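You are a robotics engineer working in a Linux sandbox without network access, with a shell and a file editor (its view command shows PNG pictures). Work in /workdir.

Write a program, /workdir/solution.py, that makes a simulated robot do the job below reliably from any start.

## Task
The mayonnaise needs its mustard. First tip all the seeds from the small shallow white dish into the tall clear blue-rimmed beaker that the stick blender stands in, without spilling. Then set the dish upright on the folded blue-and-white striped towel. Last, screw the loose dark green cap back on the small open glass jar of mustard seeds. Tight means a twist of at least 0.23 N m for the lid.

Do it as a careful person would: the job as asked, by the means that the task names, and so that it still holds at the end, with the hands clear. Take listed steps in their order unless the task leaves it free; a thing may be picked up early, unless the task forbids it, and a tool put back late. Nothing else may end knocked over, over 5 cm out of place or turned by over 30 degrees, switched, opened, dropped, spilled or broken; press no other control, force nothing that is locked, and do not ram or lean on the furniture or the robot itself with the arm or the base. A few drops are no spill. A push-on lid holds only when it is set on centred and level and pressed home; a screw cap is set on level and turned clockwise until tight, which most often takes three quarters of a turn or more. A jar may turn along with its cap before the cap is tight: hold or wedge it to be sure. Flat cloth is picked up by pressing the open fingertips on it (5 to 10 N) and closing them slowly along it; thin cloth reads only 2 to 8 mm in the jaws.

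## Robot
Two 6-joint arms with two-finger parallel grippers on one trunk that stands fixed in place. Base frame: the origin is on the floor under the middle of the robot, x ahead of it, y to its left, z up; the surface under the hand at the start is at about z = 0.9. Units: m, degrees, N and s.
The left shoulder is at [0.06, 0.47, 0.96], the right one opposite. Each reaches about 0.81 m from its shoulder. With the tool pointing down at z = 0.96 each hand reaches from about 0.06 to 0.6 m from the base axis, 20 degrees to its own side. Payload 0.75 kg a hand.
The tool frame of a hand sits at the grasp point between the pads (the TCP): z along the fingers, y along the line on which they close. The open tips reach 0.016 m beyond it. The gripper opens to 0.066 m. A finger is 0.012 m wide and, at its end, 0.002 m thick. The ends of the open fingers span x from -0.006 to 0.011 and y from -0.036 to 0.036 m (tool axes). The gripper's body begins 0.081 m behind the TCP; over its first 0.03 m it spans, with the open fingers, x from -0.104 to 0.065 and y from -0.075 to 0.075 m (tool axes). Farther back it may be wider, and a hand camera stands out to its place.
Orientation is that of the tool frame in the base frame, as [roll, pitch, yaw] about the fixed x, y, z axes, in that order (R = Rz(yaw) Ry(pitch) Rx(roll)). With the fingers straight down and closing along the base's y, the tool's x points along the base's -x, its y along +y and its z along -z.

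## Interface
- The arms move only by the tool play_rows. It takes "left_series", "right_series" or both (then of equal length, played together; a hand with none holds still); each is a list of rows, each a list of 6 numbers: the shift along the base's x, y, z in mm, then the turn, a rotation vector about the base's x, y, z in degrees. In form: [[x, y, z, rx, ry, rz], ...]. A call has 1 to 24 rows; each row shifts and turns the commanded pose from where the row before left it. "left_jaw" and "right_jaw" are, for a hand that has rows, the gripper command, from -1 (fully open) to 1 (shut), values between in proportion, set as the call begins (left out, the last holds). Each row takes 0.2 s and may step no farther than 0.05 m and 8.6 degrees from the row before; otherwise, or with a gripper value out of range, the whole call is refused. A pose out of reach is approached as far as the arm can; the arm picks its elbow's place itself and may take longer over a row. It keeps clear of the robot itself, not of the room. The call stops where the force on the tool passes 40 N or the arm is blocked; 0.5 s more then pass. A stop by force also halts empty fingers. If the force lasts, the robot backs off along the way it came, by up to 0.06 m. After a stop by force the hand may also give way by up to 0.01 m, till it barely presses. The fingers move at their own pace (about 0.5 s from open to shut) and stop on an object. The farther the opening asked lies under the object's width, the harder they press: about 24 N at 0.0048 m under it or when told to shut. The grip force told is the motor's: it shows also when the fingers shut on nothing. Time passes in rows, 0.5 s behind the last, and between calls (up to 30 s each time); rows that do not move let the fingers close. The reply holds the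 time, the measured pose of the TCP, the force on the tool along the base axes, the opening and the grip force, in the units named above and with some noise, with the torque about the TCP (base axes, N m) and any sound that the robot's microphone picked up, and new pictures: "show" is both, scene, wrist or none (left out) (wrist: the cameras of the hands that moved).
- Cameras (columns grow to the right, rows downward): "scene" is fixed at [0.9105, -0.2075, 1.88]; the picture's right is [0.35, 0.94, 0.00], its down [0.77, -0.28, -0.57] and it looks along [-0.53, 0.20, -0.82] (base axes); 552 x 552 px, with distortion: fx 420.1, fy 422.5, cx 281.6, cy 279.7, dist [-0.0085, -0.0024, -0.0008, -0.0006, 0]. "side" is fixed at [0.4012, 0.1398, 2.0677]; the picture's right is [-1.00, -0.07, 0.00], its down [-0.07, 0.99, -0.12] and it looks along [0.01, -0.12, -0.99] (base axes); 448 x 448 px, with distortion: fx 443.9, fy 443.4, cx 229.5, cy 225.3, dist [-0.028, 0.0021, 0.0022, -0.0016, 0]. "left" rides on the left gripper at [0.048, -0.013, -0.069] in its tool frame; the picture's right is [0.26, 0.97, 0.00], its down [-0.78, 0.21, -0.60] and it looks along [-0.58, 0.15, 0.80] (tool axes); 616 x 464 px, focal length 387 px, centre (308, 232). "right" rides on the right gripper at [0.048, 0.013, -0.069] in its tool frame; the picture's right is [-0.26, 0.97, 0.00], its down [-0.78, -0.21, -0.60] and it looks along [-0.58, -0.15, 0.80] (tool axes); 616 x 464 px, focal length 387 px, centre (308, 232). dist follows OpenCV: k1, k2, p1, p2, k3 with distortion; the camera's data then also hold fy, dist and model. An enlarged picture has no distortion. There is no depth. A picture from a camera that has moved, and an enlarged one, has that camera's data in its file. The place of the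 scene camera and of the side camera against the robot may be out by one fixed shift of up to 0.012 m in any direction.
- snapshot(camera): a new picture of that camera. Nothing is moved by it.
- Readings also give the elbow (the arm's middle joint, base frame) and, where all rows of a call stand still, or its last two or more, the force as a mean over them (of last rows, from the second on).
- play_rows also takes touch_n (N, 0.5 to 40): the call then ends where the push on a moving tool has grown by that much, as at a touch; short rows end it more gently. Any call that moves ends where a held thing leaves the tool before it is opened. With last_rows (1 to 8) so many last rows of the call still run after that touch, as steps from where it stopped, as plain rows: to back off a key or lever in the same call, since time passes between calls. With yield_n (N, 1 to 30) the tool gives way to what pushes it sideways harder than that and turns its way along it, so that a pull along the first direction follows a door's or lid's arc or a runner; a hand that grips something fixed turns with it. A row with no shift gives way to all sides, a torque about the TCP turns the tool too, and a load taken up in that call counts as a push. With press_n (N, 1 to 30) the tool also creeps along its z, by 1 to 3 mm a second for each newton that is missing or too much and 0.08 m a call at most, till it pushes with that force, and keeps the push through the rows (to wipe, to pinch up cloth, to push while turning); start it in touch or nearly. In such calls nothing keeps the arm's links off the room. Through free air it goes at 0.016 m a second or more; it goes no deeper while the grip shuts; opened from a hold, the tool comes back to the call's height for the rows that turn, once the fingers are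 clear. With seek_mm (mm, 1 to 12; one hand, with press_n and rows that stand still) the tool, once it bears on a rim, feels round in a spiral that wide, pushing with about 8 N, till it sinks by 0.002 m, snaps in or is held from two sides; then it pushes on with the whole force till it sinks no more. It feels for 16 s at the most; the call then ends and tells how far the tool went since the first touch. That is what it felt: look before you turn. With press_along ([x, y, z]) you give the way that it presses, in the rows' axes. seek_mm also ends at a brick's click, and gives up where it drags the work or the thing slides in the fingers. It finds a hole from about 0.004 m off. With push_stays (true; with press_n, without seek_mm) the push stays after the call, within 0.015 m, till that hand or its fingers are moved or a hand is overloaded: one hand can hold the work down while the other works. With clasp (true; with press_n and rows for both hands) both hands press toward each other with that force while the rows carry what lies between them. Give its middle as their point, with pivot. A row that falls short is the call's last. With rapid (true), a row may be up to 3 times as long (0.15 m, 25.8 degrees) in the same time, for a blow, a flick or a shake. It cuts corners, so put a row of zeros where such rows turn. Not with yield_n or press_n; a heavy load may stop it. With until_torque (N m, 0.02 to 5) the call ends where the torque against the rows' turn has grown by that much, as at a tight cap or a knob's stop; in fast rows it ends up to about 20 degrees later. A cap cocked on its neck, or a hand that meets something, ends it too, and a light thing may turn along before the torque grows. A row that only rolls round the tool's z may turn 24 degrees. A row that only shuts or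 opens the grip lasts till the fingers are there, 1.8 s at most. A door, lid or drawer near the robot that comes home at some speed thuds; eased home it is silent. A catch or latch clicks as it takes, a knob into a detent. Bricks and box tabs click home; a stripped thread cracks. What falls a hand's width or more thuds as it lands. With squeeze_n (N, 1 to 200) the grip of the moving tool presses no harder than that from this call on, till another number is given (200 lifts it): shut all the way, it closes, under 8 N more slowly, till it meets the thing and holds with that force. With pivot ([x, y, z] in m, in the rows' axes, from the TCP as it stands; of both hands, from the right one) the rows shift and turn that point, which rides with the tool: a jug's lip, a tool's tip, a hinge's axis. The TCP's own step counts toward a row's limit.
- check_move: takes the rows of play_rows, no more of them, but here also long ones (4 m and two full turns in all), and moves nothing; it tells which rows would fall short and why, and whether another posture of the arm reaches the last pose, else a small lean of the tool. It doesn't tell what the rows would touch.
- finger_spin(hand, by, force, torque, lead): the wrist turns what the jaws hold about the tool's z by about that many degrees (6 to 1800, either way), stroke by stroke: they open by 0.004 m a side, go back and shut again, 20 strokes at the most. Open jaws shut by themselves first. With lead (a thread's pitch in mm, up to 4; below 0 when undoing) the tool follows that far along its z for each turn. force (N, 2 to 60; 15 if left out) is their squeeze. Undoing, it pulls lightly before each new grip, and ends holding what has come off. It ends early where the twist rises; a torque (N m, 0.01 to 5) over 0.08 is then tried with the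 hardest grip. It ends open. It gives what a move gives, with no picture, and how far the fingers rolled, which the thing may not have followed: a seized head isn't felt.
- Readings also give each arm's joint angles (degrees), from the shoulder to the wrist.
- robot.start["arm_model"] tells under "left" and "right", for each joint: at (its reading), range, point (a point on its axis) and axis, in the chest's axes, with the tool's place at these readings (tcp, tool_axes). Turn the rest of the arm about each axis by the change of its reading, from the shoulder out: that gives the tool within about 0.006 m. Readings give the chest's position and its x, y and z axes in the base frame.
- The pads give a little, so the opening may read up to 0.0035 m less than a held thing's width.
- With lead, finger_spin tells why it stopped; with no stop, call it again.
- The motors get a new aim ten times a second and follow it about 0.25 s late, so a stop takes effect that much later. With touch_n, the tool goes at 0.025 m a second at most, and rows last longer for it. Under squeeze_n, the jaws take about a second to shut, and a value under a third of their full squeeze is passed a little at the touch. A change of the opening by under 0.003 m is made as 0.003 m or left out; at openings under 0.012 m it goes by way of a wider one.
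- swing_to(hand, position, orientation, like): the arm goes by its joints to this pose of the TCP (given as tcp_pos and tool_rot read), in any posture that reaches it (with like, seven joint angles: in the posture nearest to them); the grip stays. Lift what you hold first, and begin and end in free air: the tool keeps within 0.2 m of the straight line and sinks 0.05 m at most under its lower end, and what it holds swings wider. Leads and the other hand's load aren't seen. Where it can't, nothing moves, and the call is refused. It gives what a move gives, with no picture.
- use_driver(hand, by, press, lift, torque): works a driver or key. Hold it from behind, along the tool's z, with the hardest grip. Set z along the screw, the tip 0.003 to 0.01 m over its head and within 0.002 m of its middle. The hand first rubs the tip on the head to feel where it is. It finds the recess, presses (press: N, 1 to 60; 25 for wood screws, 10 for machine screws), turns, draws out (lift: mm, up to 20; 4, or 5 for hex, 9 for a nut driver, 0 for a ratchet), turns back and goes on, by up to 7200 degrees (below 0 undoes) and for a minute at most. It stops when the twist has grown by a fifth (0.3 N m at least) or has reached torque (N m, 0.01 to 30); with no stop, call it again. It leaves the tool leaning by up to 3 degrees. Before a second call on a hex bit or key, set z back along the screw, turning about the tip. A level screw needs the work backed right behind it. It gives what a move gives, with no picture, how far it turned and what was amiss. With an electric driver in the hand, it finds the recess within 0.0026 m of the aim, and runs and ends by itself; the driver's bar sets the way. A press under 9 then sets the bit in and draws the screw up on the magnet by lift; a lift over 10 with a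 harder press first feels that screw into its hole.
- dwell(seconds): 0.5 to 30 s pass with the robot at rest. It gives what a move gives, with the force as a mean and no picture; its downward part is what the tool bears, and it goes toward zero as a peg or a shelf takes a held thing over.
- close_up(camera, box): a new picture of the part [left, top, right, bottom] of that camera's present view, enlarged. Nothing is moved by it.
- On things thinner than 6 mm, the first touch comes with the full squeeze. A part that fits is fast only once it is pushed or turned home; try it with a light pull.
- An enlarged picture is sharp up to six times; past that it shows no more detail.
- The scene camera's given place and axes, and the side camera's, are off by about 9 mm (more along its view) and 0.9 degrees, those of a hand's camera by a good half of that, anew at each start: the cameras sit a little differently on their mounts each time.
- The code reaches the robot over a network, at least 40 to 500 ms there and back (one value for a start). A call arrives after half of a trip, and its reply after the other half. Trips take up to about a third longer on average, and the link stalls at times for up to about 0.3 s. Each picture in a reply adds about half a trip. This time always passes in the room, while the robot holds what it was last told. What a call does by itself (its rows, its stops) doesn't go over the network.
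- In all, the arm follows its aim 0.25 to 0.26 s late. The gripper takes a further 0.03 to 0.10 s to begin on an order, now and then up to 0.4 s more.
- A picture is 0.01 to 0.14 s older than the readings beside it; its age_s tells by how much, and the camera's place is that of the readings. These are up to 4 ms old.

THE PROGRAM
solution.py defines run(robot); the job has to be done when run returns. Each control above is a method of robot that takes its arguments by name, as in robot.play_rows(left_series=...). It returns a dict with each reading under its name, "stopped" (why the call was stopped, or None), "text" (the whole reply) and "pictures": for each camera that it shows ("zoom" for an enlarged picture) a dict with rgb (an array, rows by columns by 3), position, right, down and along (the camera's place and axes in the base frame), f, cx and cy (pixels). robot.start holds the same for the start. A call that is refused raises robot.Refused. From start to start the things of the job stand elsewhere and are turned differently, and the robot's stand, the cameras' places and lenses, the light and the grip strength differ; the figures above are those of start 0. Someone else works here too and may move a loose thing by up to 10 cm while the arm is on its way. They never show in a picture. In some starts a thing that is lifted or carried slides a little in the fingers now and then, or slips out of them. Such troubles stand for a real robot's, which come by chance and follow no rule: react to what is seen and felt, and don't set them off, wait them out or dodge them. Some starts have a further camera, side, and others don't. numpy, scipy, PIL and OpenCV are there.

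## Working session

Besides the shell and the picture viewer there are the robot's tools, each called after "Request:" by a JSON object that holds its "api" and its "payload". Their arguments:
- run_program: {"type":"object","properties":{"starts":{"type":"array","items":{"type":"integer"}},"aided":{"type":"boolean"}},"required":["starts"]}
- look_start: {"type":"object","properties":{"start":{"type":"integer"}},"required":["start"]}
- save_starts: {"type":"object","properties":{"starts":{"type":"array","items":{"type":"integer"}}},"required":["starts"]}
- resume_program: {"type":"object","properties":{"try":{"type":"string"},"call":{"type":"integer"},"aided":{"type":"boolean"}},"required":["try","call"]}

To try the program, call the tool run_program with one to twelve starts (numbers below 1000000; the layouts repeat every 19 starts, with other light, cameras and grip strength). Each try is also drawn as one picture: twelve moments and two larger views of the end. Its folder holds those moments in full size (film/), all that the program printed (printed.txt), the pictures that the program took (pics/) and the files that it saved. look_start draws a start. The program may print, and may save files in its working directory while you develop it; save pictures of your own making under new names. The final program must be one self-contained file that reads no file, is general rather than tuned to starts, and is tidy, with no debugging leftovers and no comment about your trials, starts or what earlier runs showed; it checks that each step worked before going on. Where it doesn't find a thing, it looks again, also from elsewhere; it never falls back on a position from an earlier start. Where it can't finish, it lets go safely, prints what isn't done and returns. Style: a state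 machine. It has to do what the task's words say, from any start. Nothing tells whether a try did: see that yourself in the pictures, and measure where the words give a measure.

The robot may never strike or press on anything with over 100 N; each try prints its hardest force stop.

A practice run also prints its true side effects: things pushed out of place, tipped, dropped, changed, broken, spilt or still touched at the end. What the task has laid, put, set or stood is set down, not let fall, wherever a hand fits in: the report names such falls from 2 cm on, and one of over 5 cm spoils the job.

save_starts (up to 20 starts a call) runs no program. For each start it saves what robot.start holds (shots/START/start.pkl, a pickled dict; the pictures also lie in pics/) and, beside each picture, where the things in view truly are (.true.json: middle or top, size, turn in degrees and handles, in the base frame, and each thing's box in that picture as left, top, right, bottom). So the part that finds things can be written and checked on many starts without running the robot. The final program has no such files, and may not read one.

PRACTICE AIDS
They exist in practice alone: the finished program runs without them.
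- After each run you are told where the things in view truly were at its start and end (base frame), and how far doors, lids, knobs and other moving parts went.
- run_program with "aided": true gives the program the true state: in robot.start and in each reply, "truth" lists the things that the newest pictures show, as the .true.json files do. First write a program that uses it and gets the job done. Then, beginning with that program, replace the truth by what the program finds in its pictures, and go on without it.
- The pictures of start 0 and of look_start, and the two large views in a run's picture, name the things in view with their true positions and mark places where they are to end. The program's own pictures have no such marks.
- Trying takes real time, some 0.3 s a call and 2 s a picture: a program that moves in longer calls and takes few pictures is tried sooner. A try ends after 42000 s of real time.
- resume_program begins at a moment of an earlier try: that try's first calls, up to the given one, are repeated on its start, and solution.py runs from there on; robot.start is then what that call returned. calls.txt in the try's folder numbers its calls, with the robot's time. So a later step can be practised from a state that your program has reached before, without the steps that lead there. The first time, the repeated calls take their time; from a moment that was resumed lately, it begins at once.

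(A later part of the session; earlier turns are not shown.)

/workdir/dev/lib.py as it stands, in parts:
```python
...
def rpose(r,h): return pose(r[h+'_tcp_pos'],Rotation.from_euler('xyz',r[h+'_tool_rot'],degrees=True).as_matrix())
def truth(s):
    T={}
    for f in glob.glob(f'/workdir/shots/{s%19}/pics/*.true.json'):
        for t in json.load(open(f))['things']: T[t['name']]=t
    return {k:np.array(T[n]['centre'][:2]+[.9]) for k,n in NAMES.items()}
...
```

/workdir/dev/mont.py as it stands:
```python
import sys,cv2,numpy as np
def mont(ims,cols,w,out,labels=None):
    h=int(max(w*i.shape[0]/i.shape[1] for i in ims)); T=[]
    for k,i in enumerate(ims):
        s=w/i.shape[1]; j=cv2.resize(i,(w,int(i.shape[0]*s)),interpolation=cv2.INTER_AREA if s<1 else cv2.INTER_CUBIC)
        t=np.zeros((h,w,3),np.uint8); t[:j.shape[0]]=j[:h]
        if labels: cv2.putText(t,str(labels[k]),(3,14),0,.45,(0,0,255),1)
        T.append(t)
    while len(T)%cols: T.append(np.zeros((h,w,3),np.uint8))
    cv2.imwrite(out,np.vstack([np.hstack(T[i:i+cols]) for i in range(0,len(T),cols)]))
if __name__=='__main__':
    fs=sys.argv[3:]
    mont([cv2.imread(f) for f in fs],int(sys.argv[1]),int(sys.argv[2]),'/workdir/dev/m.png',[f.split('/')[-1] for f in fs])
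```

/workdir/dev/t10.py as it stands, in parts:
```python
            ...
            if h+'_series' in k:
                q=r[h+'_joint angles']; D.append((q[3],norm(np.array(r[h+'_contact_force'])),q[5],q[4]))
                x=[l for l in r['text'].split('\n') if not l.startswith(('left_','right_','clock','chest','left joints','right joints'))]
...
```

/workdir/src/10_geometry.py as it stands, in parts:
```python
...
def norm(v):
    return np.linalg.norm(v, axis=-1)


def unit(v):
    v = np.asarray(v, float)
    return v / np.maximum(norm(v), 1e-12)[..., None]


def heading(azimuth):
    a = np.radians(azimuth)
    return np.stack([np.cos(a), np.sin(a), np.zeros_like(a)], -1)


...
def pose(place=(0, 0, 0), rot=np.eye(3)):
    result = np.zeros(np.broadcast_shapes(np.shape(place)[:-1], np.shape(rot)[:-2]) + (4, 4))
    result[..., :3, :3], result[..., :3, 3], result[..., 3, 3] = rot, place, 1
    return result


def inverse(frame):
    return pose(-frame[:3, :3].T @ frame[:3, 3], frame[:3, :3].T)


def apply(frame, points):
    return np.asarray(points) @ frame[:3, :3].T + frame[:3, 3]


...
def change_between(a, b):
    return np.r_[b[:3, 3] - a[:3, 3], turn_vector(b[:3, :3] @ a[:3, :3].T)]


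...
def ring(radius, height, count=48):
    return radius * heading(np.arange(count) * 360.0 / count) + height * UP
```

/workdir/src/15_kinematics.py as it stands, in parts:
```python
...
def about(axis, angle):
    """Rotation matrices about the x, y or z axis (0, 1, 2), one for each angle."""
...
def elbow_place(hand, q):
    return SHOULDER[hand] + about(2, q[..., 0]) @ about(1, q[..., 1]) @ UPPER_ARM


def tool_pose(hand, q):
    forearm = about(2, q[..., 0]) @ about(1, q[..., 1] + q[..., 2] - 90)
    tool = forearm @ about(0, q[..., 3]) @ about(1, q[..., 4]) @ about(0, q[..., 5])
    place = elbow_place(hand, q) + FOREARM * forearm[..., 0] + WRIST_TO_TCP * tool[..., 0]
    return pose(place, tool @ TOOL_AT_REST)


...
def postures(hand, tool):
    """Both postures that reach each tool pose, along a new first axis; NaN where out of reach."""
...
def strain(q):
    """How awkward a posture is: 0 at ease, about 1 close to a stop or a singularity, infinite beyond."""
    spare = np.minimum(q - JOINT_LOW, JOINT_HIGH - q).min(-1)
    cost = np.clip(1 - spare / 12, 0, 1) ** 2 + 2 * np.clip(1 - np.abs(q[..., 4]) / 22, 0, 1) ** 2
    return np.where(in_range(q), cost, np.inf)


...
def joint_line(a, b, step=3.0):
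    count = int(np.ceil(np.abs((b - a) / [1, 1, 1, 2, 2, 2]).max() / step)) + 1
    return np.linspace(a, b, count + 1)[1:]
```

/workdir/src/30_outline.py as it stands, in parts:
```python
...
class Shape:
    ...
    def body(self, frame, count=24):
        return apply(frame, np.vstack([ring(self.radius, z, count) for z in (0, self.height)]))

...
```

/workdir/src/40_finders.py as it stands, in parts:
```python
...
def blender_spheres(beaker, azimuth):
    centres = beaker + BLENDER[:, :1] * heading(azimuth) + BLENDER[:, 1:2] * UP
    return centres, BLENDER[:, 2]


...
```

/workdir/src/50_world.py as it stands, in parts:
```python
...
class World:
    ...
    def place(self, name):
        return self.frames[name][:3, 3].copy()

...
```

```bash
cd /workdir && cat src/40_finders.py src/50_world.py; cat dev/lib.py dev/base.py dev/kin.py
```

```text
# --------------------------------------------------------------------------------------
# Finding things by their colours, on a plan of the counter drawn from one picture
# --------------------------------------------------------------------------------------

PLAN_STEP = 0.002
PLAN = np.stack(np.meshgrid(np.arange(0.15, 0.95, PLAN_STEP), np.arange(-0.62, 0.66, PLAN_STEP)), -1)
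TOWEL_SIDE, TOWEL_HEIGHT = 0.161, 0.016
# The blender leans out over the beaker's rim: (distance from the beaker's axis, height, radius).
BLENDER = np.array([(0.040, 0.15, 0.009), (0.044, 0.165, 0.009)]
                   + [(0.058 + 0.25 * (z - 0.19), z, 0.031) for z in np.arange(0.19, 0.37, 0.02)])


def ramp(values, low, high):
    return np.clip((values - low) / (high - low), 0, 1).astype(np.float32)


def telltale(view, name):
    """From 0 to 1 for each pixel: how much it has the colour that gives the thing away."""
    level = view.grey + 0.3
    if name == "cap":
        return ramp(view.teal / level, 0.04, 0.12)
    if name == "jar":
        return ramp(view.amber / level, 0.12, 0.25)
    if name == "dish":
        tinted = np.maximum(np.maximum(view.teal, view.blue), 0.5 * view.amber) / level
        return ramp(blurred(view.grey, 0.8), 0.68, 0.52) * ramp(blurred(tinted, 1.5), 0.15, 0.09)
    if name == "beaker":
        return ramp(view.blue / level, 0.015, 0.1)
    return ramp(view.blue / level, 0.08, 0.18)


# The telltale patch of each thing: (its height, radii that it fills, radii that it leaves bare).
PATCHES = {
    "cap": (0.012, (0, 0.017), [(0.03, 0.045)]),
    "jar": (0.068, (0, 0.016), [(0.035, 0.05)]),
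    "dish": (0.008, (0, 0.018), [(0.031, 0.042)]),
    "beaker": (0.153, (0.0495, 0.0545), [(0.038, 0.046), (0.058, 0.066)]),
    "towel": (TOWEL_HEIGHT, (0, 0.075), [(0.12, 0.135)]),
}


def on_plan(view, image, z, plan=PLAN):
    pixels = view.project(np.concatenate([plan, np.full(plan.shape[:2] + (1,), z)], -1))
    return sampled(image * view.free, pixels)


def likely_places(view, name, counter_z, count=3):
    """The places on the counter where the picture most suggests the thing, best first."""
    height, filled, bare = PATCHES[name]
    cells = int(bare[-1][1] / PLAN_STEP)
    radii = np.hypot(*np.mgrid[-cells:cells + 1, -cells:cells + 1]) * PLAN_STEP
    inside = (radii >= filled[0]) & (radii <= filled[1])
    outside = np.any([(radii >= a) & (radii <= b) for a, b in bare], axis=0)
    score = cv2.filter2D(on_plan(view, telltale(view, name), counter_z + height), -1,
                         inside / inside.sum() - outside / outside.sum())
    places = []
    while len(places) < count and score.max() > 0.12:
        best = PLAN[np.unravel_index(score.argmax(), score.shape)]
        places.append(np.r_[best, counter_z])
        score[norm(PLAN - best) < 1.5 * bare[-1][1]] = 0
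    return places


def colour_share(view, name, frame):
    """How much of its telltale patch a thing in this pose shows."""
    height, (inner, outer), _ = PATCHES[name]
    patch = np.vstack([ring(r, height) for r in np.linspace(inner, outer, 6)[1:-1]])
    pixels = view.project(apply(frame, patch))
    free = sampled(view.free, pixels)
    return np.sum(sampled(telltale(view, name), pixels) * free) / max(free.sum(), 1)


def towel_fit(view, guess):
    """The square that covers most blue stripes and least bare counter; hidden parts count for nothing."""
    span = np.arange(-0.24, 0.24, PLAN_STEP)
    plan = np.stack(np.meshgrid(span, span), -1) + guess[:2]
    z = guess[2] + TOWEL_HEIGHT / 2
    blue = on_plan(view, telltale(view, "towel"), z, plan)
    cloth = cv2.morphologyEx(blue, cv2.MORPH_CLOSE, cv2.getStructuringElement(cv2.MORPH_ELLIPSE, (11, 11)))
    known = np.maximum(on_plan(view, ramp(view.grey, 0.45, 0.6), z, plan), cloth)
    evidence = cloth - known * (1 - cloth)
    grid = np.mgrid[-60:61, -60:61].transpose(1, 2, 0)[..., ::-1] * PLAN_STEP
    best = None
    for yaw in range(0, 90, 5):
        square = (np.abs(grid @ about(2, yaw)[:2, :2]).max(2) < TOWEL_SIDE / 2).astype(np.float32)
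        square /= square.sum()
        score = cv2.filter2D(evidence, -1, square, borderType=cv2.BORDER_CONSTANT) - 0.05 * norm(plan - guess[:2])
        if best is None or score.max() > best[0].max():
            best = score, square
    score, square = best
    cell = np.unravel_index(score.argmax(), score.shape)
    shown, covered, striped = (cv2.filter2D(layer, -1, square)[cell] for layer in (known, cloth, blue))
    alike = plan[score > score.max() - 0.02]
    information = np.zeros((6, 6))
    information[:2, :2] = np.linalg.inv(np.cov(alike.T, bias=True) + 0.005 ** 2 * np.eye(2))
    match = covered / max(shown, 0.01) * (0.4 < striped / max(covered, 0.01) < 0.93)
    return Fit(pose(np.r_[alike.mean(0), guess[2]]), match, shown, information)


def blender_spheres(beaker, azimuth):
    centres = beaker + BLENDER[:, :1] * heading(azimuth) + BLENDER[:, 1:2] * UP
    return centres, BLENDER[:, 2]


def blender_votes(view, beaker, azimuths):
    """For each way that the blender might lean, how dark the picture is where its body would be."""
    dark = ramp(view.grey, 0.55, 0.35) - 0.5
    votes = []
    for azimuth in azimuths:
        body = blender_spheres(beaker, azimuth)[0][3:, None] + ring(0.022, 0, 12)
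        votes.append(sampled(dark * view.free, view.project(body)).mean())
    return np.array(votes)


# --------------------------------------------------------------------------------------
# What is known: one Kalman filter over the joints' and cameras' errors and the things' places
# --------------------------------------------------------------------------------------

THINGS = ("dish", "jar", "cap", "beaker", "towel")
TILT_DOUBT = {"dish": 1.0, "jar": 0.5, "cap": 2.0, "beaker": 0.8, "towel": 30.0}


class World:
    def __init__(self):
        camera = [0.008] * 3 + [0.55] * 3
        joints = [0.8, 0.4, 0.4, 2.5, 1.5, 2.5]
        blocks = {"left": joints, "right": joints, "scene": camera, "side": camera, "counter": [0.004]}
        blocks.update({name: [1.0, 1.0] for name in THINGS})
        ends = np.cumsum([len(doubts) for doubts in blocks.values()])
        self.part = {key: slice(end - len(blocks[key]), end) for key, end in zip(blocks, ends)}
        self.state = np.zeros(ends[-1])
        self.doubt = np.diag(np.concatenate(list(blocks.values())) ** 2)
        self.mount = {}
        self.frames = {}
        self.leans = np.arange(-180.0, 180.0, 4.0)
        self.lean_votes = np.zeros(len(self.leans))
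        for hand in HANDS:
            # However the joints err, the fingertips lie within some millimetres of their reading.
            working = pose(SHOULDER[hand] + 0.5 * X, pointing(0, 90))
            slopes = tool_slopes(hand, postures(hand, working)[0])[:3] / 0.004
            block = self.part[hand]
            self.doubt[block, block] = np.linalg.inv(np.linalg.inv(self.doubt[block, block]) + slopes.T @ slopes)

    @property
    def counter_z(self):
        return COUNTER_Z + self.state[self.part["counter"]][0]

    @property
    def blender_azimuth(self):
        return self.leans[gaussian_filter1d(self.lean_votes, 2, mode="wrap").argmax()]

    def place(self, name):
        return self.frames[name][:3, 3].copy()

    def joint_errors(self, hand):
        return self.state[self.part[hand]]

    def camera_frame(self, view, state=None):
        errors = (self.state if state is None else state)[self.part[view.camera]]
        if view.camera in HANDS:
            return tool_pose(view.camera, view.joints_read + errors) @ self.mount[view.camera]
        return nudged(view.given, errors)

    def set_moved(self, name, frame):
        self.frames[name] = frame
        self.doubt = self._loosened(name)

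    def take_in(self, name, view, fit, raised=0.0):
        """Learn from a sighting of a thing that stands upright; False if it can't be that."""
        seen = inverse(view.frame) @ fit.frame

        def misses(state):
            frame = self.camera_frame(view, state) @ seen
            foot = np.r_[state[self.part[name]], COUNTER_Z + raised + state[self.part["counter"]]]
            return np.r_[frame[:3, 3] - foot, np.degrees([-frame[1, 2], frame[0, 2]])]

        miss = misses(self.state)
        slopes = np.column_stack([(misses(self.state + d) - miss) * 1e4 for d in 1e-4 * np.eye(len(self.state))])
        noise = self._noise(name, view, fit, raised)
        stayed, moved = (miss @ np.linalg.solve(slopes @ doubt @ slopes.T + noise, miss)
                         for doubt in (self.doubt, self._loosened(name)))
        if moved > 30:
            return False
        if stayed > moved + 11:
            self.doubt = self._loosened(name)
        gain = self.doubt @ slopes.T @ np.linalg.inv(slopes @ self.doubt @ slopes.T + noise * max(1, moved / 6))
        self.state = self.state - gain @ miss
        self.doubt = self.doubt - gain @ slopes @ self.doubt
        self.doubt = (self.doubt + self.doubt.T) / 2
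        view.frame = self.camera_frame(view)
        self.frames[name] = pose(np.r_[self.state[self.part[name]], self.counter_z + raised])
        return True

    def _loosened(self, name):
        doubt = self.doubt.copy()
        doubt[self.part[name], self.part[name]] += np.eye(2)
        return doubt

    @staticmethod
    def _noise(name, view, fit, raised):
        vague = np.diag(np.array([0.2, 0.2, 0.2, 30, 30, 1]) ** -2.0)
        noise = np.linalg.inv(fit.information + vague)[:5, :5]
        height = PATCHES[name][0]
        sight = fit.place + height * UP - view.frame[:3, 3]
        wobble = 0.3 if view.camera in HANDS else 0.03
        tilt = TILT_DOUBT[name] + 3 * (raised > 0)
        sources = [np.r_[0.012 * sight, 0, 0], np.r_[0, 0, 0.003 * (raised > 0), 0, 0]]
        for axis in np.eye(3):
            sources += [np.r_[0.0007 * axis, 0, 0],
                        wobble * np.r_[np.radians(np.cross(axis, sight)), axis[:2]],
                        tilt * np.r_[np.radians(np.cross(axis, -height * UP)), axis[:2]]]
        return noise + np.array(sources).T @ np.array(sources)


import glob,sys,pickle,json
sys.path.insert(0,'/workdir/dev')
for _f in sorted(glob.glob('/workdir/src/*.py')): exec(compile(open(_f).read(),_f,'exec'))
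from mont import mont
np.set_printoptions(precision=4,suppress=True,linewidth=200)
def rpose(r,h): return pose(r[h+'_tcp_pos'],Rotation.from_euler('xyz',r[h+'_tool_rot'],degrees=True).as_matrix())
def truth(s):
    T={}
    for f in glob.glob(f'/workdir/shots/{s%19}/pics/*.true.json'):
        for t in json.load(open(f))['things']: T[t['name']]=t
    return {k:np.array(T[n]['centre'][:2]+[.9]) for k,n in NAMES.items()}
NAMES=dict(dish='dish of mustard seeds',jar='mustard seed jar',cap='lid',beaker='blending beaker',towel='folded tea towel')
def hand_view(r,h,mount,key=None):
    t=rpose(r,h); v=View(r['pictures'][key or h],h); v.frame=t@mount; hide_fingers(v,h,t,r[h+'_width']); v.rgb=r['pictures'][key or h]['rgb']; return v
def mount_of(log,h):
    r=log[0][2]; nom=inverse(rpose(r,h))@View(r['pictures'][h]).given
    sh=[(View(r['pictures'][h]),r[h+'_width']) for t,k,r in log if t in('start','width','home','over') and h in r['pictures'] and r[h+'_width']>.045]
    return camera_mount(h,nom,sh)
def draw(v,rgb,shape,frame,size=None):
    pts,n,e=shape.outline(v,frame); u=v.project(apply(frame,pts)); c=(u.min(0)+u.max(0))/2; q=max(np.ptp(u,axis=0))*.6; k=(size or 300)/2/q
    M=np.array([[k,0,-(c[0]-q)*k],[0,k,-(c[1]-q)*k]]); im=cv2.warpAffine(rgb[...,::-1].copy(),M,(size or 300,)*2,flags=cv2.INTER_CUBIC)
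    for p,ee in zip(u[::2]*k+M[:,2],e[::2]): cv2.circle(im,(int(p[0]*16),int(p[1]*16)),14,(0,0,255) if ee<2 else (0,255,0),-1,cv2.LINE_AA,4)
    return im
import numpy as np, cv2, pickle
from scipy.spatial.transform import Rotation as Rot
np.set_printoptions(precision=4,suppress=True,linewidth=160)
def proj(p,X):
    X=np.atleast_2d(X)-p['position']
    z=X@p['along']; x=X@p['right']/z; y=X@p['down']/z
    if p.get('dist') is not None:
        k1,k2,p1,p2,k3=p['dist']; r2=x*x+y*y; s=1+k1*r2+k2*r2**2+k3*r2**3
        x,y=x*s+2*p1*x*y+p2*(r2+2*x*x), y*s+p1*(r2+2*y*y)+2*p2*x*y
    return np.c_[p['f']*x+p['cx'],p.get('fy',p['f'])*y+p['cy']]
def toolR(az,dip,roll=0):
    "fingers point toward azimuth az, dip degrees below the horizon"
    R0=np.array([[-1,0,0],[0,1,0],[0,0,-1.]]).T
    return Rot.from_euler('z',az,degrees=True).as_matrix()@Rot.from_euler('y',dip-90,degrees=True).as_matrix()@R0@Rot.from_euler('z',roll,degrees=True).as_matrix()
class B:
    def __init__(s,robot):
        s.r=robot; s.last=robot.start; s.log=[('start',{},robot.start)]
        s.cmd={h:s.pose(h) for h in('left','right')}
        s.T={}; s.upd(robot.start)
    def upd(s,r):
        t=r.get('truth')
        if t:
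            if isinstance(t,dict):
                t=t.get('things') or [x for v in t.values() for x in (v['things'] if isinstance(v,dict) else v)]
            for x in t: s.T[x['name']]=x
    def call(s,n,tag='',**k):
        r=getattr(s.r,n)(**k); s.log.append((tag or n,k,r)); s.upd(r)
        if 'left_tcp_pos' in r: s.last=r
        return r
    def pose(s,h):
        return np.array(s.last[h+'_tcp_pos']),Rot.from_euler('xyz',s.last[h+'_tool_rot'],degrees=True).as_matrix()
    def go(s,h,p,R=None,step=30,ang=7,hold=0,tag='',**k):
        p0,R0=s.cmd[h]; R=R0 if R is None else R; p=np.array(p,float)
        d=(p-p0)*1000; w=Rot.from_matrix(R@R0.T).as_rotvec(degrees=True)
        n=int(max(1,np.ceil(np.linalg.norm(d)/step),np.ceil(np.linalg.norm(w)/ang)))
        rows=[list(map(float,np.r_[d,w]/n))]*n+[[0.]*6]*hold
        if 'jaw' in k: k[h+'_jaw']=k.pop('jaw')
        while rows:
            r=s.call('play_rows',tag,**{h+'_series':rows[:24]},**k); rows=rows[24:]
            if r['stopped']: print('STOP',r['stopped']); break
        s.cmd[h]=(p,R); pm,Rm=s.pose(h)
        print(tag,h,'t',r['clock'],'cmd',p,'err',(pm-p)*1000,Rot.from_matrix(Rm@R.T).as_rotvec(degrees=True).round(1),'F',r[h+'_contact_force'],r[h+'_moment'],'w',r[h+'_width'],r[h+'_grip_force'])
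        return r
    def zoom(s,cam,X,rad,tag=''):
        p=s.r.start['pictures'][cam]; u,v=proj(p,X)[0]; q=rad*p['f']/((np.array(X)-p['position'])@p['along'])
        H,W=p['rgb'].shape[:2]
        box=[max(0,int(u-q)),max(0,int(v-q)),min(W,int(u+q)),min(H,int(v+q))]
        try: return s.call('close_up',tag,camera=cam,box=box)
        except s.r.Refused as e: print('refused',e)
    def save(s): pickle.dump(s.log,open('log.pkl','wb'))
def rz(a): return Rot.from_euler('z',a,degrees=True).as_matrix()
def ry(a): return Rot.from_euler('y',a,degrees=True).as_matrix()
def rx(a): return Rot.from_euler('x',a,degrees=True).as_matrix()
def rv(w): return Rot.from_rotvec(w,degrees=True).as_matrix()
RT=np.array([[0,0,1],[0,1,0],[-1,0,0.]])
def fk(h,q):
    s=-1 if h=='left' else 1; S=np.array([.06,-s*.47,.96])
    A=rz(s*q[0])@ry(q[1]); E=S+A@[.05955,0,.3]; A=A@ry(q[3]-90); W=E+A@[.3,0,0]
    A=A@rx(s*q[4])@ry(q[5])@rx(s*q[6]); return W+A@[.1998,0,0],A@RT
def rimgrasp(C,psi,beta,flip,slope=72,depth=-.003):
    o=np.array([np.cos(np.radians(psi)),np.sin(np.radians(psi)),0]); up=np.array([0,0,1.]); t=np.cross(up,o)
    sl=np.radians(slope); dn=-np.cos(sl)*o-np.sin(sl)*up; n=np.sin(sl)*o-np.cos(sl)*up
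    z=np.cos(np.radians(beta))*dn+np.sin(np.radians(beta))*t; y=n*flip
    return np.array([C[0],C[1],.9])+o*.0405+up*.029+dn*depth, np.c_[np.cross(y,z),y,z]
def ik(h,p,R,near=None):
    s=-1 if h=='left' else 1; W=p-.1998*R[:,2]-[.06,-s*.47,.96]
    a=np.degrees(np.arctan2(W[1],W[0])); r=np.hypot(W[0],W[1]); d=np.hypot(r,W[2]); U=np.hypot(.05955,.3); off=np.degrees(np.arctan2(.05955,.3))
    if d>U+.3: return None
    q2=np.degrees(np.arctan2(r,W[2])-np.arccos((U*U+d*d-.09)/(2*U*d)))-off
    q4=180-np.degrees(np.arccos((U*U+.09-d*d)/(2*U*.3)))+off
    M=(rz(a)@ry(q2+q4-90)).T@R@RT.T
    e=Rot.from_matrix(M).as_euler('XYX',degrees=True)
    w=lambda x:(x+180)%360-180
    Q=[np.array([s*a,q2,0,q4,s*e[0],e[1],s*e[2]]),np.array([s*a,q2,0,q4,w(s*e[0]+180),-e[1],w(s*e[2]+180)])]
    return Q[0] if near is None else min(Q,key=lambda q:np.abs(q-near).sum())
```

View /workdir/start0/pics/000_scene.png

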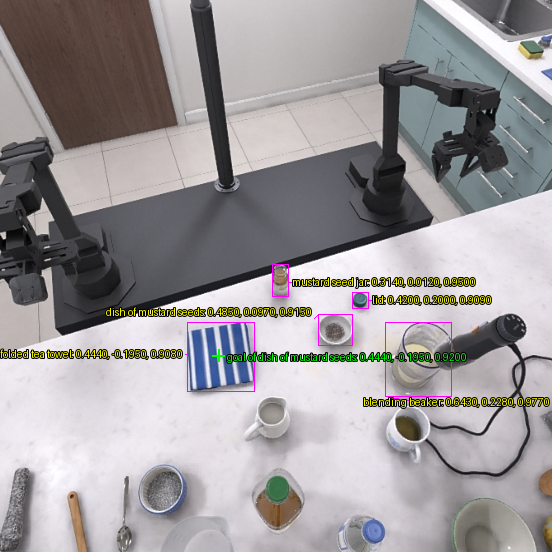

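```bash
cd /workdir && cat > dev/t20.py <<'E'
exec(open('/workdir/dev/lib.py').read())
for s in range(19):
    T=truth(s)
    print(s,' '.join(f"{k}:({v[0]:.3f},{v[1]:.3f}) L{norm(v[:2]-SHOULDER['left'][:2]):.2f} R{norm(v[:2]-SHOULDER['right'][:2]):.2f}" for k,v in T.items() if k!='beaker' and k!='cap'), T['cap'][:2])
log=pickle.load(open('/workdir/runs/005_start0/log.pkl','rb'))
E=[]
for t,k,r in log:
    if 'left_tcp_pos' in r:
        for h in HANDS:
            q=np.array(r[h+'_joint angles'])[[0,1,3,4,5,6]]*JOINT_SENSE[h]
            E.append(change_between(tool_pose(h,q),rpose(r,h))*[1e3,1e3,1e3,1,1,1])
E=np.array(E); print(E.mean(0),E.std(0),np.abs(E).max(0))
print(log[5][2]['text'][:1500]); print([k for k in log[0][2]])
for t,k,r in log:
    if 'left_tcp_pos' in r and t!='start': print(r['text']); break
print(json.dumps(log[0][2]['arm_model'],default=str)[:1500])
E
python dev/t20.py
```

```text
0 dish:(0.485,0.097) L0.57 R0.71 jar:(0.314,0.012) L0.52 R0.54 towel:(0.444,-0.195) L0.77 R0.47 [0.42 0.2 ]
1 dish:(0.455,0.104) L0.54 R0.70 jar:(0.288,0.015) L0.51 R0.54 towel:(0.482,-0.120) L0.73 R0.55 [0.42 0.2 ]
2 dish:(0.464,0.113) L0.54 R0.71 jar:(0.338,0.052) L0.50 R0.59 towel:(0.410,-0.136) L0.70 R0.48 [0.42 0.25]
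3 dish:(0.478,0.094) L0.56 R0.70 jar:(0.334,0.106) L0.46 R0.64 towel:(0.337,-0.087) L0.62 R0.47 [0.42 0.25]
4 dish:(0.440,0.020) L0.59 R0.62 jar:(0.484,0.153) L0.53 R0.75 towel:(0.401,-0.237) L0.78 R0.41 [0.42 0.2 ]
5 dish:(0.500,0.120) L0.56 R0.74 jar:(0.412,0.105) L0.51 R0.67 towel:(0.419,-0.163) L0.73 R0.47 [0.42 0.25]
6 dish:(0.449,0.107) L0.53 R0.70 jar:(0.337,0.205) L0.38 R0.73 towel:(0.393,-0.179) L0.73 R0.44 [0.42 0.25]
7 dish:(0.441,0.069) L0.55 R0.66 jar:(0.281,0.176) L0.37 R0.68 towel:(0.417,-0.156) L0.72 R0.48 [0.42 0.2 ]
8 dish:(0.493,0.084) L0.58 R0.70 jar:(0.337,0.128) L0.44 R0.66 towel:(0.375,-0.107) L0.66 R0.48 [0.42 0.2 ]
9 dish:(0.458,0.095) L0.55 R0.69 jar:(0.313,0.206) L0.37 R0.72 towel:(0.387,-0.124) L0.68 R0.48 [0.42 0.25]
10 dish:(0.469,0.093) L0.56 R0.70 jar:(0.367,0.085) L0.49 R0.63 towel:(0.480,-0.111) L0.72 R0.55 [0.42 0.2 ]
11 dish:(0.480,0.100) L0.56 R0.71 jar:(0.342,0.075) L0.49 R0.61 towel:(0.466,-0.151) L0.74 R0.52 [0.42 0.25]
12 dish:(0.478,0.093) L0.56 R0.70 jar:(0.410,-0.010) L0.59 R0.58 towel:(0.372,-0.177) L0.72 R0.43 [0.42 0.2 ]
13 dish:(0.477,0.125) L0.54 R0.73 jar:(0.362,-0.004) L0.56 R0.56 towel:(0.339,-0.244) L0.77 R0.36 [0.42 0.2 ]
14 dish:(0.499,0.083) L0.59 R0.71 jar:(0.355,0.121) L0.46 R0.66 towel:(0.411,-0.206) L0.76 R0.44 [0.42 0.2 ]
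15 dish:(0.452,0.158) L0.50 R0.74 jar:(0.357,0.160) L0.43 R0.70 towel:(0.341,-0.114) L0.65 R0.45 [0.42 0.25]
16 dish:(0.500,0.070) L0.59 R0.70 jar:(0.318,0.101) L0.45 R0.63 towel:(0.333,-0.101) L0.63 R0.46 [0.42 0.2 ]
17 dish:(0.430,0.161) L0.48 R0.73 jar:(0.293,0.157) L0.39 R0.67 towel:(0.349,-0.068) L0.61 R0.50 [0.42 0.25]
18 dish:(0.464,0.104) L0.55 R0.70 jar:(0.368,0.138) L0.45 R0.68 towel:(0.365,-0.128) L0.67 R0.46 [0.42 0.25]
[ 0.0713  0.0572  0.0549 -0.0046 -0.0201  0.0185] [0.1798 0.2099 0.2586 0.0503 0.0513 0.0588] [0.5196 0.6102 1.0562 0.1491 0.1522 0.1707]
4.31 times; it has an f, cx and cy of its own
['stopped', 'text', 'clock', 'left_tcp_pos', 'left_tool_rot', 'left_contact_force', 'left_moment', 'left_width', 'left_grip_force', 'left_joint angles', 'left_elbow', 'right_tcp_pos', 'right_tool_rot', 'right_contact_force', 'right_moment', 'right_width', 'right_grip_force', 'right_joint angles', 'right_elbow', 'chest position', 'chest axes', 'truth', 'pictures', 'arm_model']
clock: 3.6
left_tcp_pos: [0.328, 0.3013, 1.1191]
left_tool_rot: [179.9, -9.9, 145.2]
left_contact_force: [-10.4, 8.5, -9.3]
left_mean force: [-10.57, 7.48, -10.46]
left_moment: [-0.25, -0.33, 0.02]
left_width: 0.0659
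left_grip_force: 0.1
left_joint angles: [32.5, -0.6, 0.0, 80.0, -0.5, 110.5, -2.4]
left_elbow: [0.108, 0.4399, 1.2611]
right_tcp_pos: [0.3007, -0.4695, 1.1582]
right_tool_rot: [180.0, -0.4, 180.0]
right_contact_force: [-1.4, -1.5, -1.6]
right_mean force: [-1.0, -0.99, -2.11]
right_moment: [0.07, -0.27, 0.02]
right_width: 0.0659
right_grip_force: 0.1
right_joint angles: [0.1, -19.2, 0.0, 90.8, 0.0, 108.9, 0.1]
right_elbow: [0.0182, -0.4699, 1.2629]
left joints allow a turn about the tool's z of: [170.0, -170.0]
chest position: [-0.0, 0.0, 0.96]
chest axes: [[1.0, 0.0, 0.0], [0.0, 1.0, 0.0], [0.0, 0.0, 1.0]]
{"left": {"at": [-0.06, -19.2, 0.0, 90.83, -0.04, 108.85, -0.17], "range": [[-175.0, 175.0], [-104.0, 70.0], [0.0, 0.0], [2.0, 178.0], [-175.0, 175.0], [-105.0, 126.0], [-175.0, 175.0]], "point": [[0.06, 0.47, -0.048], [0.06, 0.47, 0.0], [0.06, 0.47, 0.0], [0.0176, 0.47, 0.3029], [0.2074, 0.4702, 0.3659], [0.3023, 0.4703, 0.3975], [0.3014, 0.4703, 0.2927]], "axis": [[0.0, 0.0, -1.0], [-0.0011, 1.0, 0.0], [0.0, 0.0, 0.0], [-0.0011, 1.0, 0.0], [-0.949, -0.001, -0.3153], [-0.0013, 1.0, 0.0006], [0.0082, -0.0006, 1.0]], "slides": [false, false, false, false, false, false, false], "tcp": [0.3007, 0.4704, 0.1977], "tool_axes": [[-1.0, 0.0009, 0.0074], [0.0009, 1.0, 0.0006], [-0.0074, 0.0006, -1.0]]}, "right": {"at": [0.01, -19.2, 0.0, 90.77, 0.1, 108.88, 0.1], "range": [[-175.0, 175.0], [-104.0, 70.0], [0.0, 0.0], [2.0, 178.0], [-175.0, 175.0], [-105.0, 126.0], [-175.0, 175.0]], "point": [[0.06, -0.47, -0.0481], [0.06, -0.47, 0.0], [0.06, -0.47, 0.0], [0.0176, -0.47, 0.3029], [0.2073, -0.47, 0.3661], [0.3022, -0.4699, 0.3977], [0.3013, -0.4698, 0.293]], "axis": [[0.0, 0.0, 1.0], [-0.0002, 1.0, 0.0], [0.0, 0.0, 0.0], [-0.0002, 1.0, 0.0], [0.9487, 0.0002, 0.3162], [-0.0008, 1.0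, 0.0017], [-0.0078, 0.0017, -1.0]], "slides": [false, false, false, false, false, false, false], "tcp": [0.3007, -0.4696, 0.198], "tool_axes": [[-1.0, 0.0018, 0.007], [0.0018, 1.0, 0.0017], [-0.007, 0.0017, -1.0]]}}
```

View /workdir/start0/pics/000_side.png

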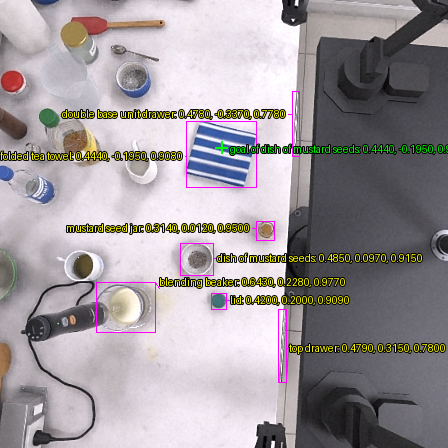

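```bash
cd /workdir && cat > src/60_room.py <<'E'
# --------------------------------------------------------------------------------------
# Clearance. Bodies are sets of balls, each a row of x, y, z and radius.
# --------------------------------------------------------------------------------------

# A finger in tool axes, with y counted outward from the jaw's face.
FINGER_BALLS = np.array([(4, 3, 11, 6), (3, 5, -3, 10), (1, 10, -23, 16), (0, 16, -46, 22), (0, 16, -66, 23)]) / 1000
PALM_BALLS = np.array([(x, y, -101, 22) for x in (-15, 15) for y in (-55, -20, 20, 55)]
                      + [(x, y, z, 15) for x, z in ((-96, -111), (-78, -119)) for y in (-10, 10)]
                      + [(-50, 0, -130, 24), (0, 0, -140, 35), (0, 0, -190, 38)]) / 1000
CAMERA_BALL = {"left": (0.052, -0.014, -0.075, 0.016), "right": (0.052, 0.014, -0.075, 0.016)}
FOOTPRINT = {"dish": (0.043, 0.03), "jar": (0.022, 0.104), "cap": (0.02, 0.018), "beaker": (0.056, 0.155),
             "towel": (0.1, TOWEL_HEIGHT)}
CLUTTER_HEIGHT = 0.12


def balls(centres, radius):
    return np.concatenate([centres, np.broadcast_to(radius, centres.shape[:-1])[..., None]], -1)


LOAD_BALLS = {"dish": np.vstack([balls(ring(0.035, 0.022, 16), 0.009), balls(ring(0.02, 0.009, 8), 0.01)]),
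              "jar": balls(np.outer([0.022, 0.05, 0.082], UP), 0.023),
              "cap": balls(ring(0.01, 0.009, 6), 0.01)}


def hand_balls(hand, width, load=None):
    """The hand in tool axes; load is the name and the pose of what it holds."""
    finger = FINGER_BALLS + [0, width / 2, 0, 0]
    parts = [finger, finger * [1, -1, 1, 1], PALM_BALLS, CAMERA_BALL[hand]]
    if load is not None:
        name, frame = load
        parts.append(balls(apply(frame, LOAD_BALLS[name][:, :3]), LOAD_BALLS[name][:, 3]))
    return np.vstack(parts)


def arm_balls(hand, q, body):
    """The hand's body and the forearm, for each posture."""
    tool, elbow = tool_pose(hand, q), elbow_place(hand, q)[..., None, :]
    centres = body[:, :3] @ tool[..., :3, :3].swapaxes(-1, -2) + tool[..., None, :3, 3]
    wrist = tool[..., None, :3, 3] - WRIST_TO_TCP * tool[..., None, :3, 2]
    forearm = elbow + np.linspace(0, 0.85, 7)[:, None] * (wrist - elbow)
    return np.concatenate([balls(centres, body[:, 3]), balls(forearm, 0.04)], -2)


class Room:
    """What one arm has to keep clear of. Behind the things of the job the counter counts as crowded."""

    def __init__(self, world, hand, body, other_arm, ignore=()):
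        self.hand, self.body, self.floor = hand, body, world.counter_z
        standing = {name: (*world.place(name)[:2], *FOOTPRINT[name]) for name in world.frames}
        self.posts = np.array([post for name, post in standing.items() if name not in ignore]).reshape(-1, 4)
        self.back = max([post[0] + 0.09 for name, post in standing.items() if name != "beaker"], default=0.0)
        self.balls = other_arm
        if "beaker" in standing:
            self.balls = np.vstack([other_arm, balls(*blender_spheres(world.place("beaker"), world.blender_azimuth))])

    def clearance(self, q):
        """The smallest gap round the arm in each posture. The counter's height is known best."""
        mine = arm_balls(self.hand, q, self.body)
        height = mine[..., 2] - self.floor
        gaps = np.minimum(height + 0.008, self._gap(self.back - mine[..., 0], height - CLUTTER_HEIGHT))
        for x, y, radius, top in self.posts:
            gaps = np.minimum(gaps, self._gap(np.hypot(mine[..., 0] - x, mine[..., 1] - y) - radius, height - top))
        for ball in self.balls:
            gaps = np.minimum(gaps, norm(mine[..., :3] - ball[:3]) - ball[3])
        return (gaps - mine[..., 3]).min(-1)

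    def cost(self, q, least=0.006):
        """Strain and nearness for each posture; infinite where it is out of reach or too near."""
        cost = strain(q)
        reached = np.isfinite(cost)
        gap = self.clearance(q[reached])
        cost[reached] += np.where(gap > least, 4 * np.exp((least - gap) / 0.008), np.inf)
        return cost

    def route(self, start, goal):
        """A way through free air by the joints, raised as far as needed; None if there is none."""
        ends = self.clearance(np.array([start, goal]))
        best, best_gap = None, -0.012
        for rise, fall in sorted(itertools.product((0, 7, 14, 24, 36), repeat=2), key=sum):
            over = [start - rise * np.eye(6)[1], goal - fall * np.eye(6)[1]]
            path = np.vstack([joint_line(a, b) for a, b in zip([start] + over, over + [goal]) if np.any(a != b)]
                             or [goal])
            tips = tool_pose(self.hand, path)[:, :3, 3]
            along = np.r_[0, np.cumsum(norm(np.diff(tips, axis=0)))]
            wanted = np.minimum(np.minimum(ends[0] + 0.15 * along, ends[1] + 0.15 * (along[-1] - along)), 0.035)
            gap = (self.clearance(path) - wanted).min()
            if gap > -0.003:
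                return path
            if gap > best_gap:
                best, best_gap = path, gap
        return best

    @staticmethod
    def _gap(beside, above):
        return np.hypot(np.maximum(beside, 0), np.maximum(above, 0)) + np.minimum(np.maximum(beside, above), 0)


E
cat > dev/t21.py <<'E'
exec(open('/workdir/dev/lib.py').read())
import time
REST=np.array([0,-19.2,90.8,0,108.8,0])
def mkworld(s):
    w=World(); T=truth(s)
    for k,v in T.items(): w.frames[k]=pose(v)
    w.lean_votes[np.abs(w.leans-20)<3]=1
    return w
def rim_grip(lean,flip,slope=61):
    # pinch at dish -x side
    down=np.array([np.cos(np.radians(slope)),0,-np.sin(np.radians(slope))]); inward=np.cross(down,Y)
    z=np.cos(np.radians(lean))*down+np.sin(np.radians(lean))*Y; y=flip*inward
    return pose([-.0405,0,.029],np.c_[np.cross(y,z),y,z])
def pour_frames(beaker,lip,az,tilt):
    # dish frame with lip direction `lip` (in dish frame), pouring toward az
    rot=about(2,az)@about(1,tilt)@about(2,-lip)
    lipp=np.einsum('...ij,...j->...i',rot,0.0415*heading(lip+0*az+0*tilt)+.03*UP)
    prof=np.array([(0.0236,0),(0.0327,.008),(.0392,.017),(.0425,.0275)])-[.0415,.03]
    t=np.radians(tilt)[...,None]; low=(-prof[:,0]*np.sin(t)+prof[:,1]*np.cos(t)).min(-1)
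    tgt=beaker-0.008*heading(20.)-0.012*heading(az+0*tilt)+(0.154+.012-low)[...,None]*UP
    return pose(tgt-lipp,rot)
for s in (0,5,4,18,15,17):
  w=mkworld(s); print('start',s)
  oth=arm_balls('right',REST,hand_balls('right',.066))[-9:]
  for lean in (-35,0,35):
    for flip in (-1,1):
        G=rim_grip(lean,flip)
        yaws=np.arange(-180,180,10.)
        room=Room(w,'left',hand_balls('left',.03),oth,('dish',))
        q=postures('left',pose(w.place('dish'),about(2,yaws))@G); c=room.cost(q); i=np.unravel_index(c.argmin(),c.shape)
        out=f"lean {lean:3d} flip {flip:2d} camup {G[2,0]:+.2f} pick n={np.sum(c<2):2d} c={c[i]:.2f} yaw {yaws[i[1]]:4.0f} q{q[i][3:].round()}"
        room=Room(w,'left',hand_balls('left',.01,('dish',inverse(G))),oth,('dish',))
        lip,az,tilt=np.meshgrid(np.arange(-105,106,15.),np.arange(-180,180,15.),np.arange(0,121,15.),indexing='ij')
        q=postures('left',pour_frames(w.place('beaker'),lip,az,tilt)@G); c=room.cost(q).mean(-1)
        c[np.nan_to_num(np.abs(np.diff(q,axis=-2))).max((-1,-2))>45]=np.inf
        i=np.unravel_index(c.argmin(),c.shape)
        out+=f" | pour n={np.isfinite(c).sum():3d} c={c[i]:.2f} lip {lip[i[1:]][0]:4.0f} az {az[i[1:]][0]:4.0f} q{q[i][0,3:].round()}->{q[i][-1,3:].round()}"
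        room=Room(w,'left',hand_balls('left',.03),oth,('dish',))
        for back in np.arange(0,.12,.01):
            p=w.place('towel')+.017*UP+back*unit((SHOULDER['left']-w.place('towel'))*[1,1,0])
            q=postures('left',pose(p,about(2,yaws))@G); c=room.cost(q); c[q[...,2]<38]=np.inf; i=np.unravel_index(c.argmin(),c.shape)
            if np.isfinite(c[i]): break
        print(out+f" | towel back {back:.2f} c={c[i]:.2f} q{q[i][3:].round()}")
E
python dev/t21.py 2>&1 | grep -v Warn | head -50
```

```text
start 0
lean -35 flip -1 camup +0.50 pick n=14 c=1.09 yaw  -10 q[-49.  27. -69.] | pour n=  0 c=inf lip -105 az -180 q[nan nan nan]->[-140.   30.  148.] | towel back 0.03 c=2.62 q[ -16.   46. -113.]
lean -35 flip  1 camup -0.50 pick n=18 c=1.80 yaw  -60 q[-46.  78. 148.] | pour n=  1 c=2.55 lip   15 az   60 q[22. 58. 11.]->[-101.   77.   20.] | towel back 0.07 c=3.08 q[-4. 34. 50.]
lean   0 flip -1 camup -0.00 pick n=13 c=1.74 yaw  -70 q[-24.  47. -40.] | pour n=  0 c=inf lip -105 az -180 q[nan nan nan]->[-163.   75.  168.] | towel back 0.08 c=3.20 q[-13.  64. -62.]
lean   0 flip  1 camup +0.00 pick n=16 c=1.74 yaw  -80 q[-27.  54. 152.] | pour n=  0 c=inf lip -105 az -180 q[nan nan nan]->[-163.   75.  -12.] | towel back 0.08 c=3.20 q[-13.  64. 118.]
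lean  35 flip -1 camup -0.50 pick n=16 c=1.80 yaw -130 q[-49.  44.  34.] | pour n=  0 c=inf lip -105 az -180 q[ -1.  58. -42.]->[-172.  102.  169.] | towel back 0.07 c=3.08 q[  4.  34. -50.]
lean  35 flip  1 camup +0.50 pick n=11 c=1.09 yaw -110 q[138. -24.  12.] | pour n=  1 c=2.55 lip  105 az   60 q[34. 67. 83.]->[-89.  85.  97.] | towel back 0.03 c=2.62 q[  3.  44. 131.]
start 5
lean -35 flip -1 camup +0.50 pick n= 4 c=1.09 yaw  -40 q[-50.  60. -40.] | pour n=  1 c=2.74 lip   15 az   60 q[  20.   52. -165.]->[-100.   83. -161.] | towel back 0.00 c=2.62 q[ -16.   43. -112.]
lean -35 flip  1 camup -0.50 pick n=10 c=1.80 yaw  -50 q[-48.  70. 145.] | pour n=  1 c=2.55 lip   15 az   60 q[20. 52. 15.]->[-100.   83.   19.] | towel back 0.06 c=2.52 q[-43.  69. 121.]
lean   0 flip -1 camup -0.00 pick n= 2 c=1.74 yaw  -70 q[-25.  49. -36.] | pour n=  0 c=inf lip -105 az -180 q[nan nan nan]->[-158.   78.  163.] | towel back 0.06 c=2.43 q[  0.  54. -91.]
lean   0 flip  1 camup +0.00 pick n= 8 c=1.74 yaw  -40 q[-2. 37. 93.] | pour n=  1 c=2.65 lip   60 az   60 q[15. 77. 60.]->[-103.   99.   54.] | towel back 0.06 c=2.42 q[ 0. 54. 89.]
lean  35 flip -1 camup -0.50 pick n= 6 c=1.80 yaw -130 q[-49.  46.  37.] | pour n=  0 c=inf lip -105 az -180 q[ -6.  56. -35.]->[-170.  105.  165.] | towel back 0.06 c=2.52 q[  43.   71. -121.]
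lean  35 flip  1 camup +0.50 pick n= 7 c=1.09 yaw -120 q[ -49.   36. -151.] | pour n=  2 c=2.55 lip  105 az   60 q[32. 61. 86.]->[-88.  90.  97.] | towel back 0.00 c=2.62 q[ -9.  44. 149.]
start 4
lean -35 flip -1 camup +0.50 pick n=15 c=1.09 yaw   40 q[ 47.  46. 149.] | pour n=  0 c=inf lip -105 az -180 q[nan nan nan]->[-140.   30.  148.] | towel back 0.05 c=2.62 q[   2.   44. -139.]
lean -35 flip  1 camup -0.50 pick n=19 c=1.80 yaw  -20 q[-46.  30. 110.] | pour n=  1 c=2.55 lip   15 az   60 q[22. 58. 11.]->[-101.   77.   20.] | towel back 0.06 c=3.23 q[-31.  54.  91.]
lean   0 flip -1 camup -0.00 pick n= 9 c=1.74 yaw  -40 q[   9.   41. -108.] | pour n=  0 c=inf lip -105 az -180 q[nan nan nan]->[-163.   75.  168.] | towel back 0.09 c=0.39 q[-10.  64. -68.]
lean   0 flip  1 camup +0.00 pick n=11 c=1.74 yaw  -60 q[-10.  41. 109.] | pour n=  0 c=inf lip -105 az -180 q[nan nan nan]->[-163.   75.  -12.] | towel back 0.09 c=0.39 q[ 9. 63. 70.]
lean  35 flip -1 camup -0.50 pick n=16 c=1.80 yaw  -80 q[  46.   29. -109.] | pour n=  0 c=inf lip -105 az -180 q[ -1.  58. -42.]->[-172.  102.  169.] | towel back 0.06 c=3.30 q[-150.  -53.   90.]
lean  35 flip  1 camup +0.50 pick n=16 c=1.09 yaw  -80 q[46. 29. 71.] | pour n=  1 c=2.55 lip  105 az   60 q[34. 67. 83.]->[-89.  85.  97.] | towel back 0.05 c=2.62 q[ 21.  48. 106.]
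start 18
lean -35 flip -1 camup +0.50 pick n= 4 c=1.09 yaw   90 q[ 44.  88. 126.] | pour n=  1 c=2.74 lip   15 az   60 q[  20.   52. -165.]->[-100.   83. -161.] | towel back 0.00 c=2.62 q[-41.  55. -67.]
lean -35 flip  1 camup -0.50 pick n=12 c=1.80 yaw  -60 q[-46.  75. 150.] | pour n=  1 c=2.55 lip   15 az   60 q[20. 52. 15.]->[-100.   83.   19.] | towel back 0.06 c=2.52 q[134. -71. -46.]
lean   0 flip -1 camup -0.00 pick n= 1 c=1.75 yaw   40 q[-151.  -87.   -9.] | pour n=  0 c=inf lip -105 az -180 q[nan nan nan]->[-158.   78.  163.] | towel back 0.06 c=2.41 q[ -6.  46. -78.]
lean   0 flip  1 camup +0.00 pick n= 5 c=1.74 yaw   40 q[29. 87. -9.] | pour n=  1 c=2.65 lip   60 az   60 q[15. 77. 60.]->[-103.   99.   54.] | towel back 0.06 c=2.41 q[ 3. 45. 85.]
lean  35 flip -1 camup -0.50 pick n= 5 c=1.80 yaw -130 q[-51.  42.  37.] | pour n=  0 c=inf lip -105 az -180 q[ -6.  56. -35.]->[-170.  105.  165.] | towel back 0.06 c=2.51 q[-134.  -66.   48.]
lean  35 flip  1 camup +0.50 pick n= 4 c=1.23 yaw -120 q[ -50.   32. -152.] | pour n=  2 c=2.55 lip  105 az   60 q[32. 61. 86.]->[-88.  90.  97.] | towel back 0.00 c=2.62 q[42. 62. 63.]
start 15
lean -35 flip -1 camup +0.50 pick n= 5 c=1.09 yaw  110 q[ 42.  99. 115.] | pour n=  1 c=2.74 lip   15 az   60 q[  20.   52. -165.]->[-100.   83. -161.] | towel back 0.00 c=2.62 q[-44.  62. -57.]
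lean -35 flip  1 camup -0.50 pick n= 5 c=1.80 yaw  110 q[ 42.  99. -65.] | pour n=  1 c=2.55 lip   15 az   60 q[20. 52. 15.]->[-100.   83.   19.] | towel back 0.06 c=2.51 q[133. -67. -43.]
lean   0 flip -1 camup -0.00 pick n= 4 c=1.74 yaw   50 q[-152.  -86.  -18.] | pour n=  0 c=inf lip -105 az -180 q[nan nan nan]->[-158.   78.  163.] | towel back 0.06 c=2.41 q[ -5.  43. -80.]
lean   0 flip  1 camup +0.00 pick n= 2 c=1.74 yaw   60 q[ 27.  94. -24.] | pour n=  1 c=2.65 lip   60 az   60 q[15. 77. 60.]->[-103.   99.   54.] | towel back 0.06 c=2.40 q[ 4. 43. 82.]
lean  35 flip -1 camup -0.50 pick n= 4 c=1.80 yaw -130 q[-54.  44.  45.] | pour n=  0 c=inf lip -105 az -180 q[ -6.  56. -35.]->[-170.  105.  165.] | towel back 0.06 c=2.51 q[  47.   66. -136.]
lean  35 flip  1 camup +0.50 pick n= 4 c=1.09 yaw -120 q[ -56.   34. -141.] | pour n=  2 c=2.55 lip  105 az   60 q[32. 61. 86.]->[-88.  90.  97.] | towel back 0.00 c=2.62 q[43. 50. 66.]
start 17
lean -35 flip -1 camup +0.50 pick n=13 c=1.09 yaw  -30 q[-57.  46. -37.] | pour n=  1 c=2.74 lip   15 az   60 q[  20.   52. -165.]->[-100.   83. -161.] | towel back 0.00 c=2.62 q[-47.  61. -50.]
lean -35 flip  1 camup -0.50 pick n=16 c=1.80 yaw  -30 q[-57.  46. 143.] | pour n=  1 c=2.55 lip   15 az   60 q[20. 52. 15.]->[-100.   83.   19.] | towel back 0.06 c=2.71 q[-46.  78. 147.]
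lean   0 flip -1 camup -0.00 pick n= 5 c=1.74 yaw  -50 q[-13.  33. -67.] | pour n=  0 c=inf lip -105 az -180 q[nan nan nan]->[-158.   78.  163.] | towel back 0.06 c=2.51 q[  2.  39. -93.]
lean   0 flip  1 camup +0.00 pick n= 5 c=1.74 yaw   60 q[ 26.  92. -27.] | pour n=  1 c=2.65 lip   60 az   60 q[15. 77. 60.]->[-103.   99.   54.] | towel back 0.06 c=2.45 q[12. 41. 67.]
lean  35 flip -1 camup -0.50 pick n= 2 c=1.80 yaw -130 q[-56.  42.  47.] | pour n=  0 c=inf lip -105 az -180 q[ -6.  56. -35.]->[-170.  105.  165.] | towel back 0.06 c=2.51 q[  49.   61. -139.]
lean  35 flip  1 camup +0.50 pick n= 4 c=1.09 yaw   20 q[ 33. 108.   6.] | pour n=  2 c=2.55 lip  105 az   60 q[32. 61. 86.]->[-88.  90.  97.] | towel back 0.00 c=2.62 q[42. 34. 75.]
```

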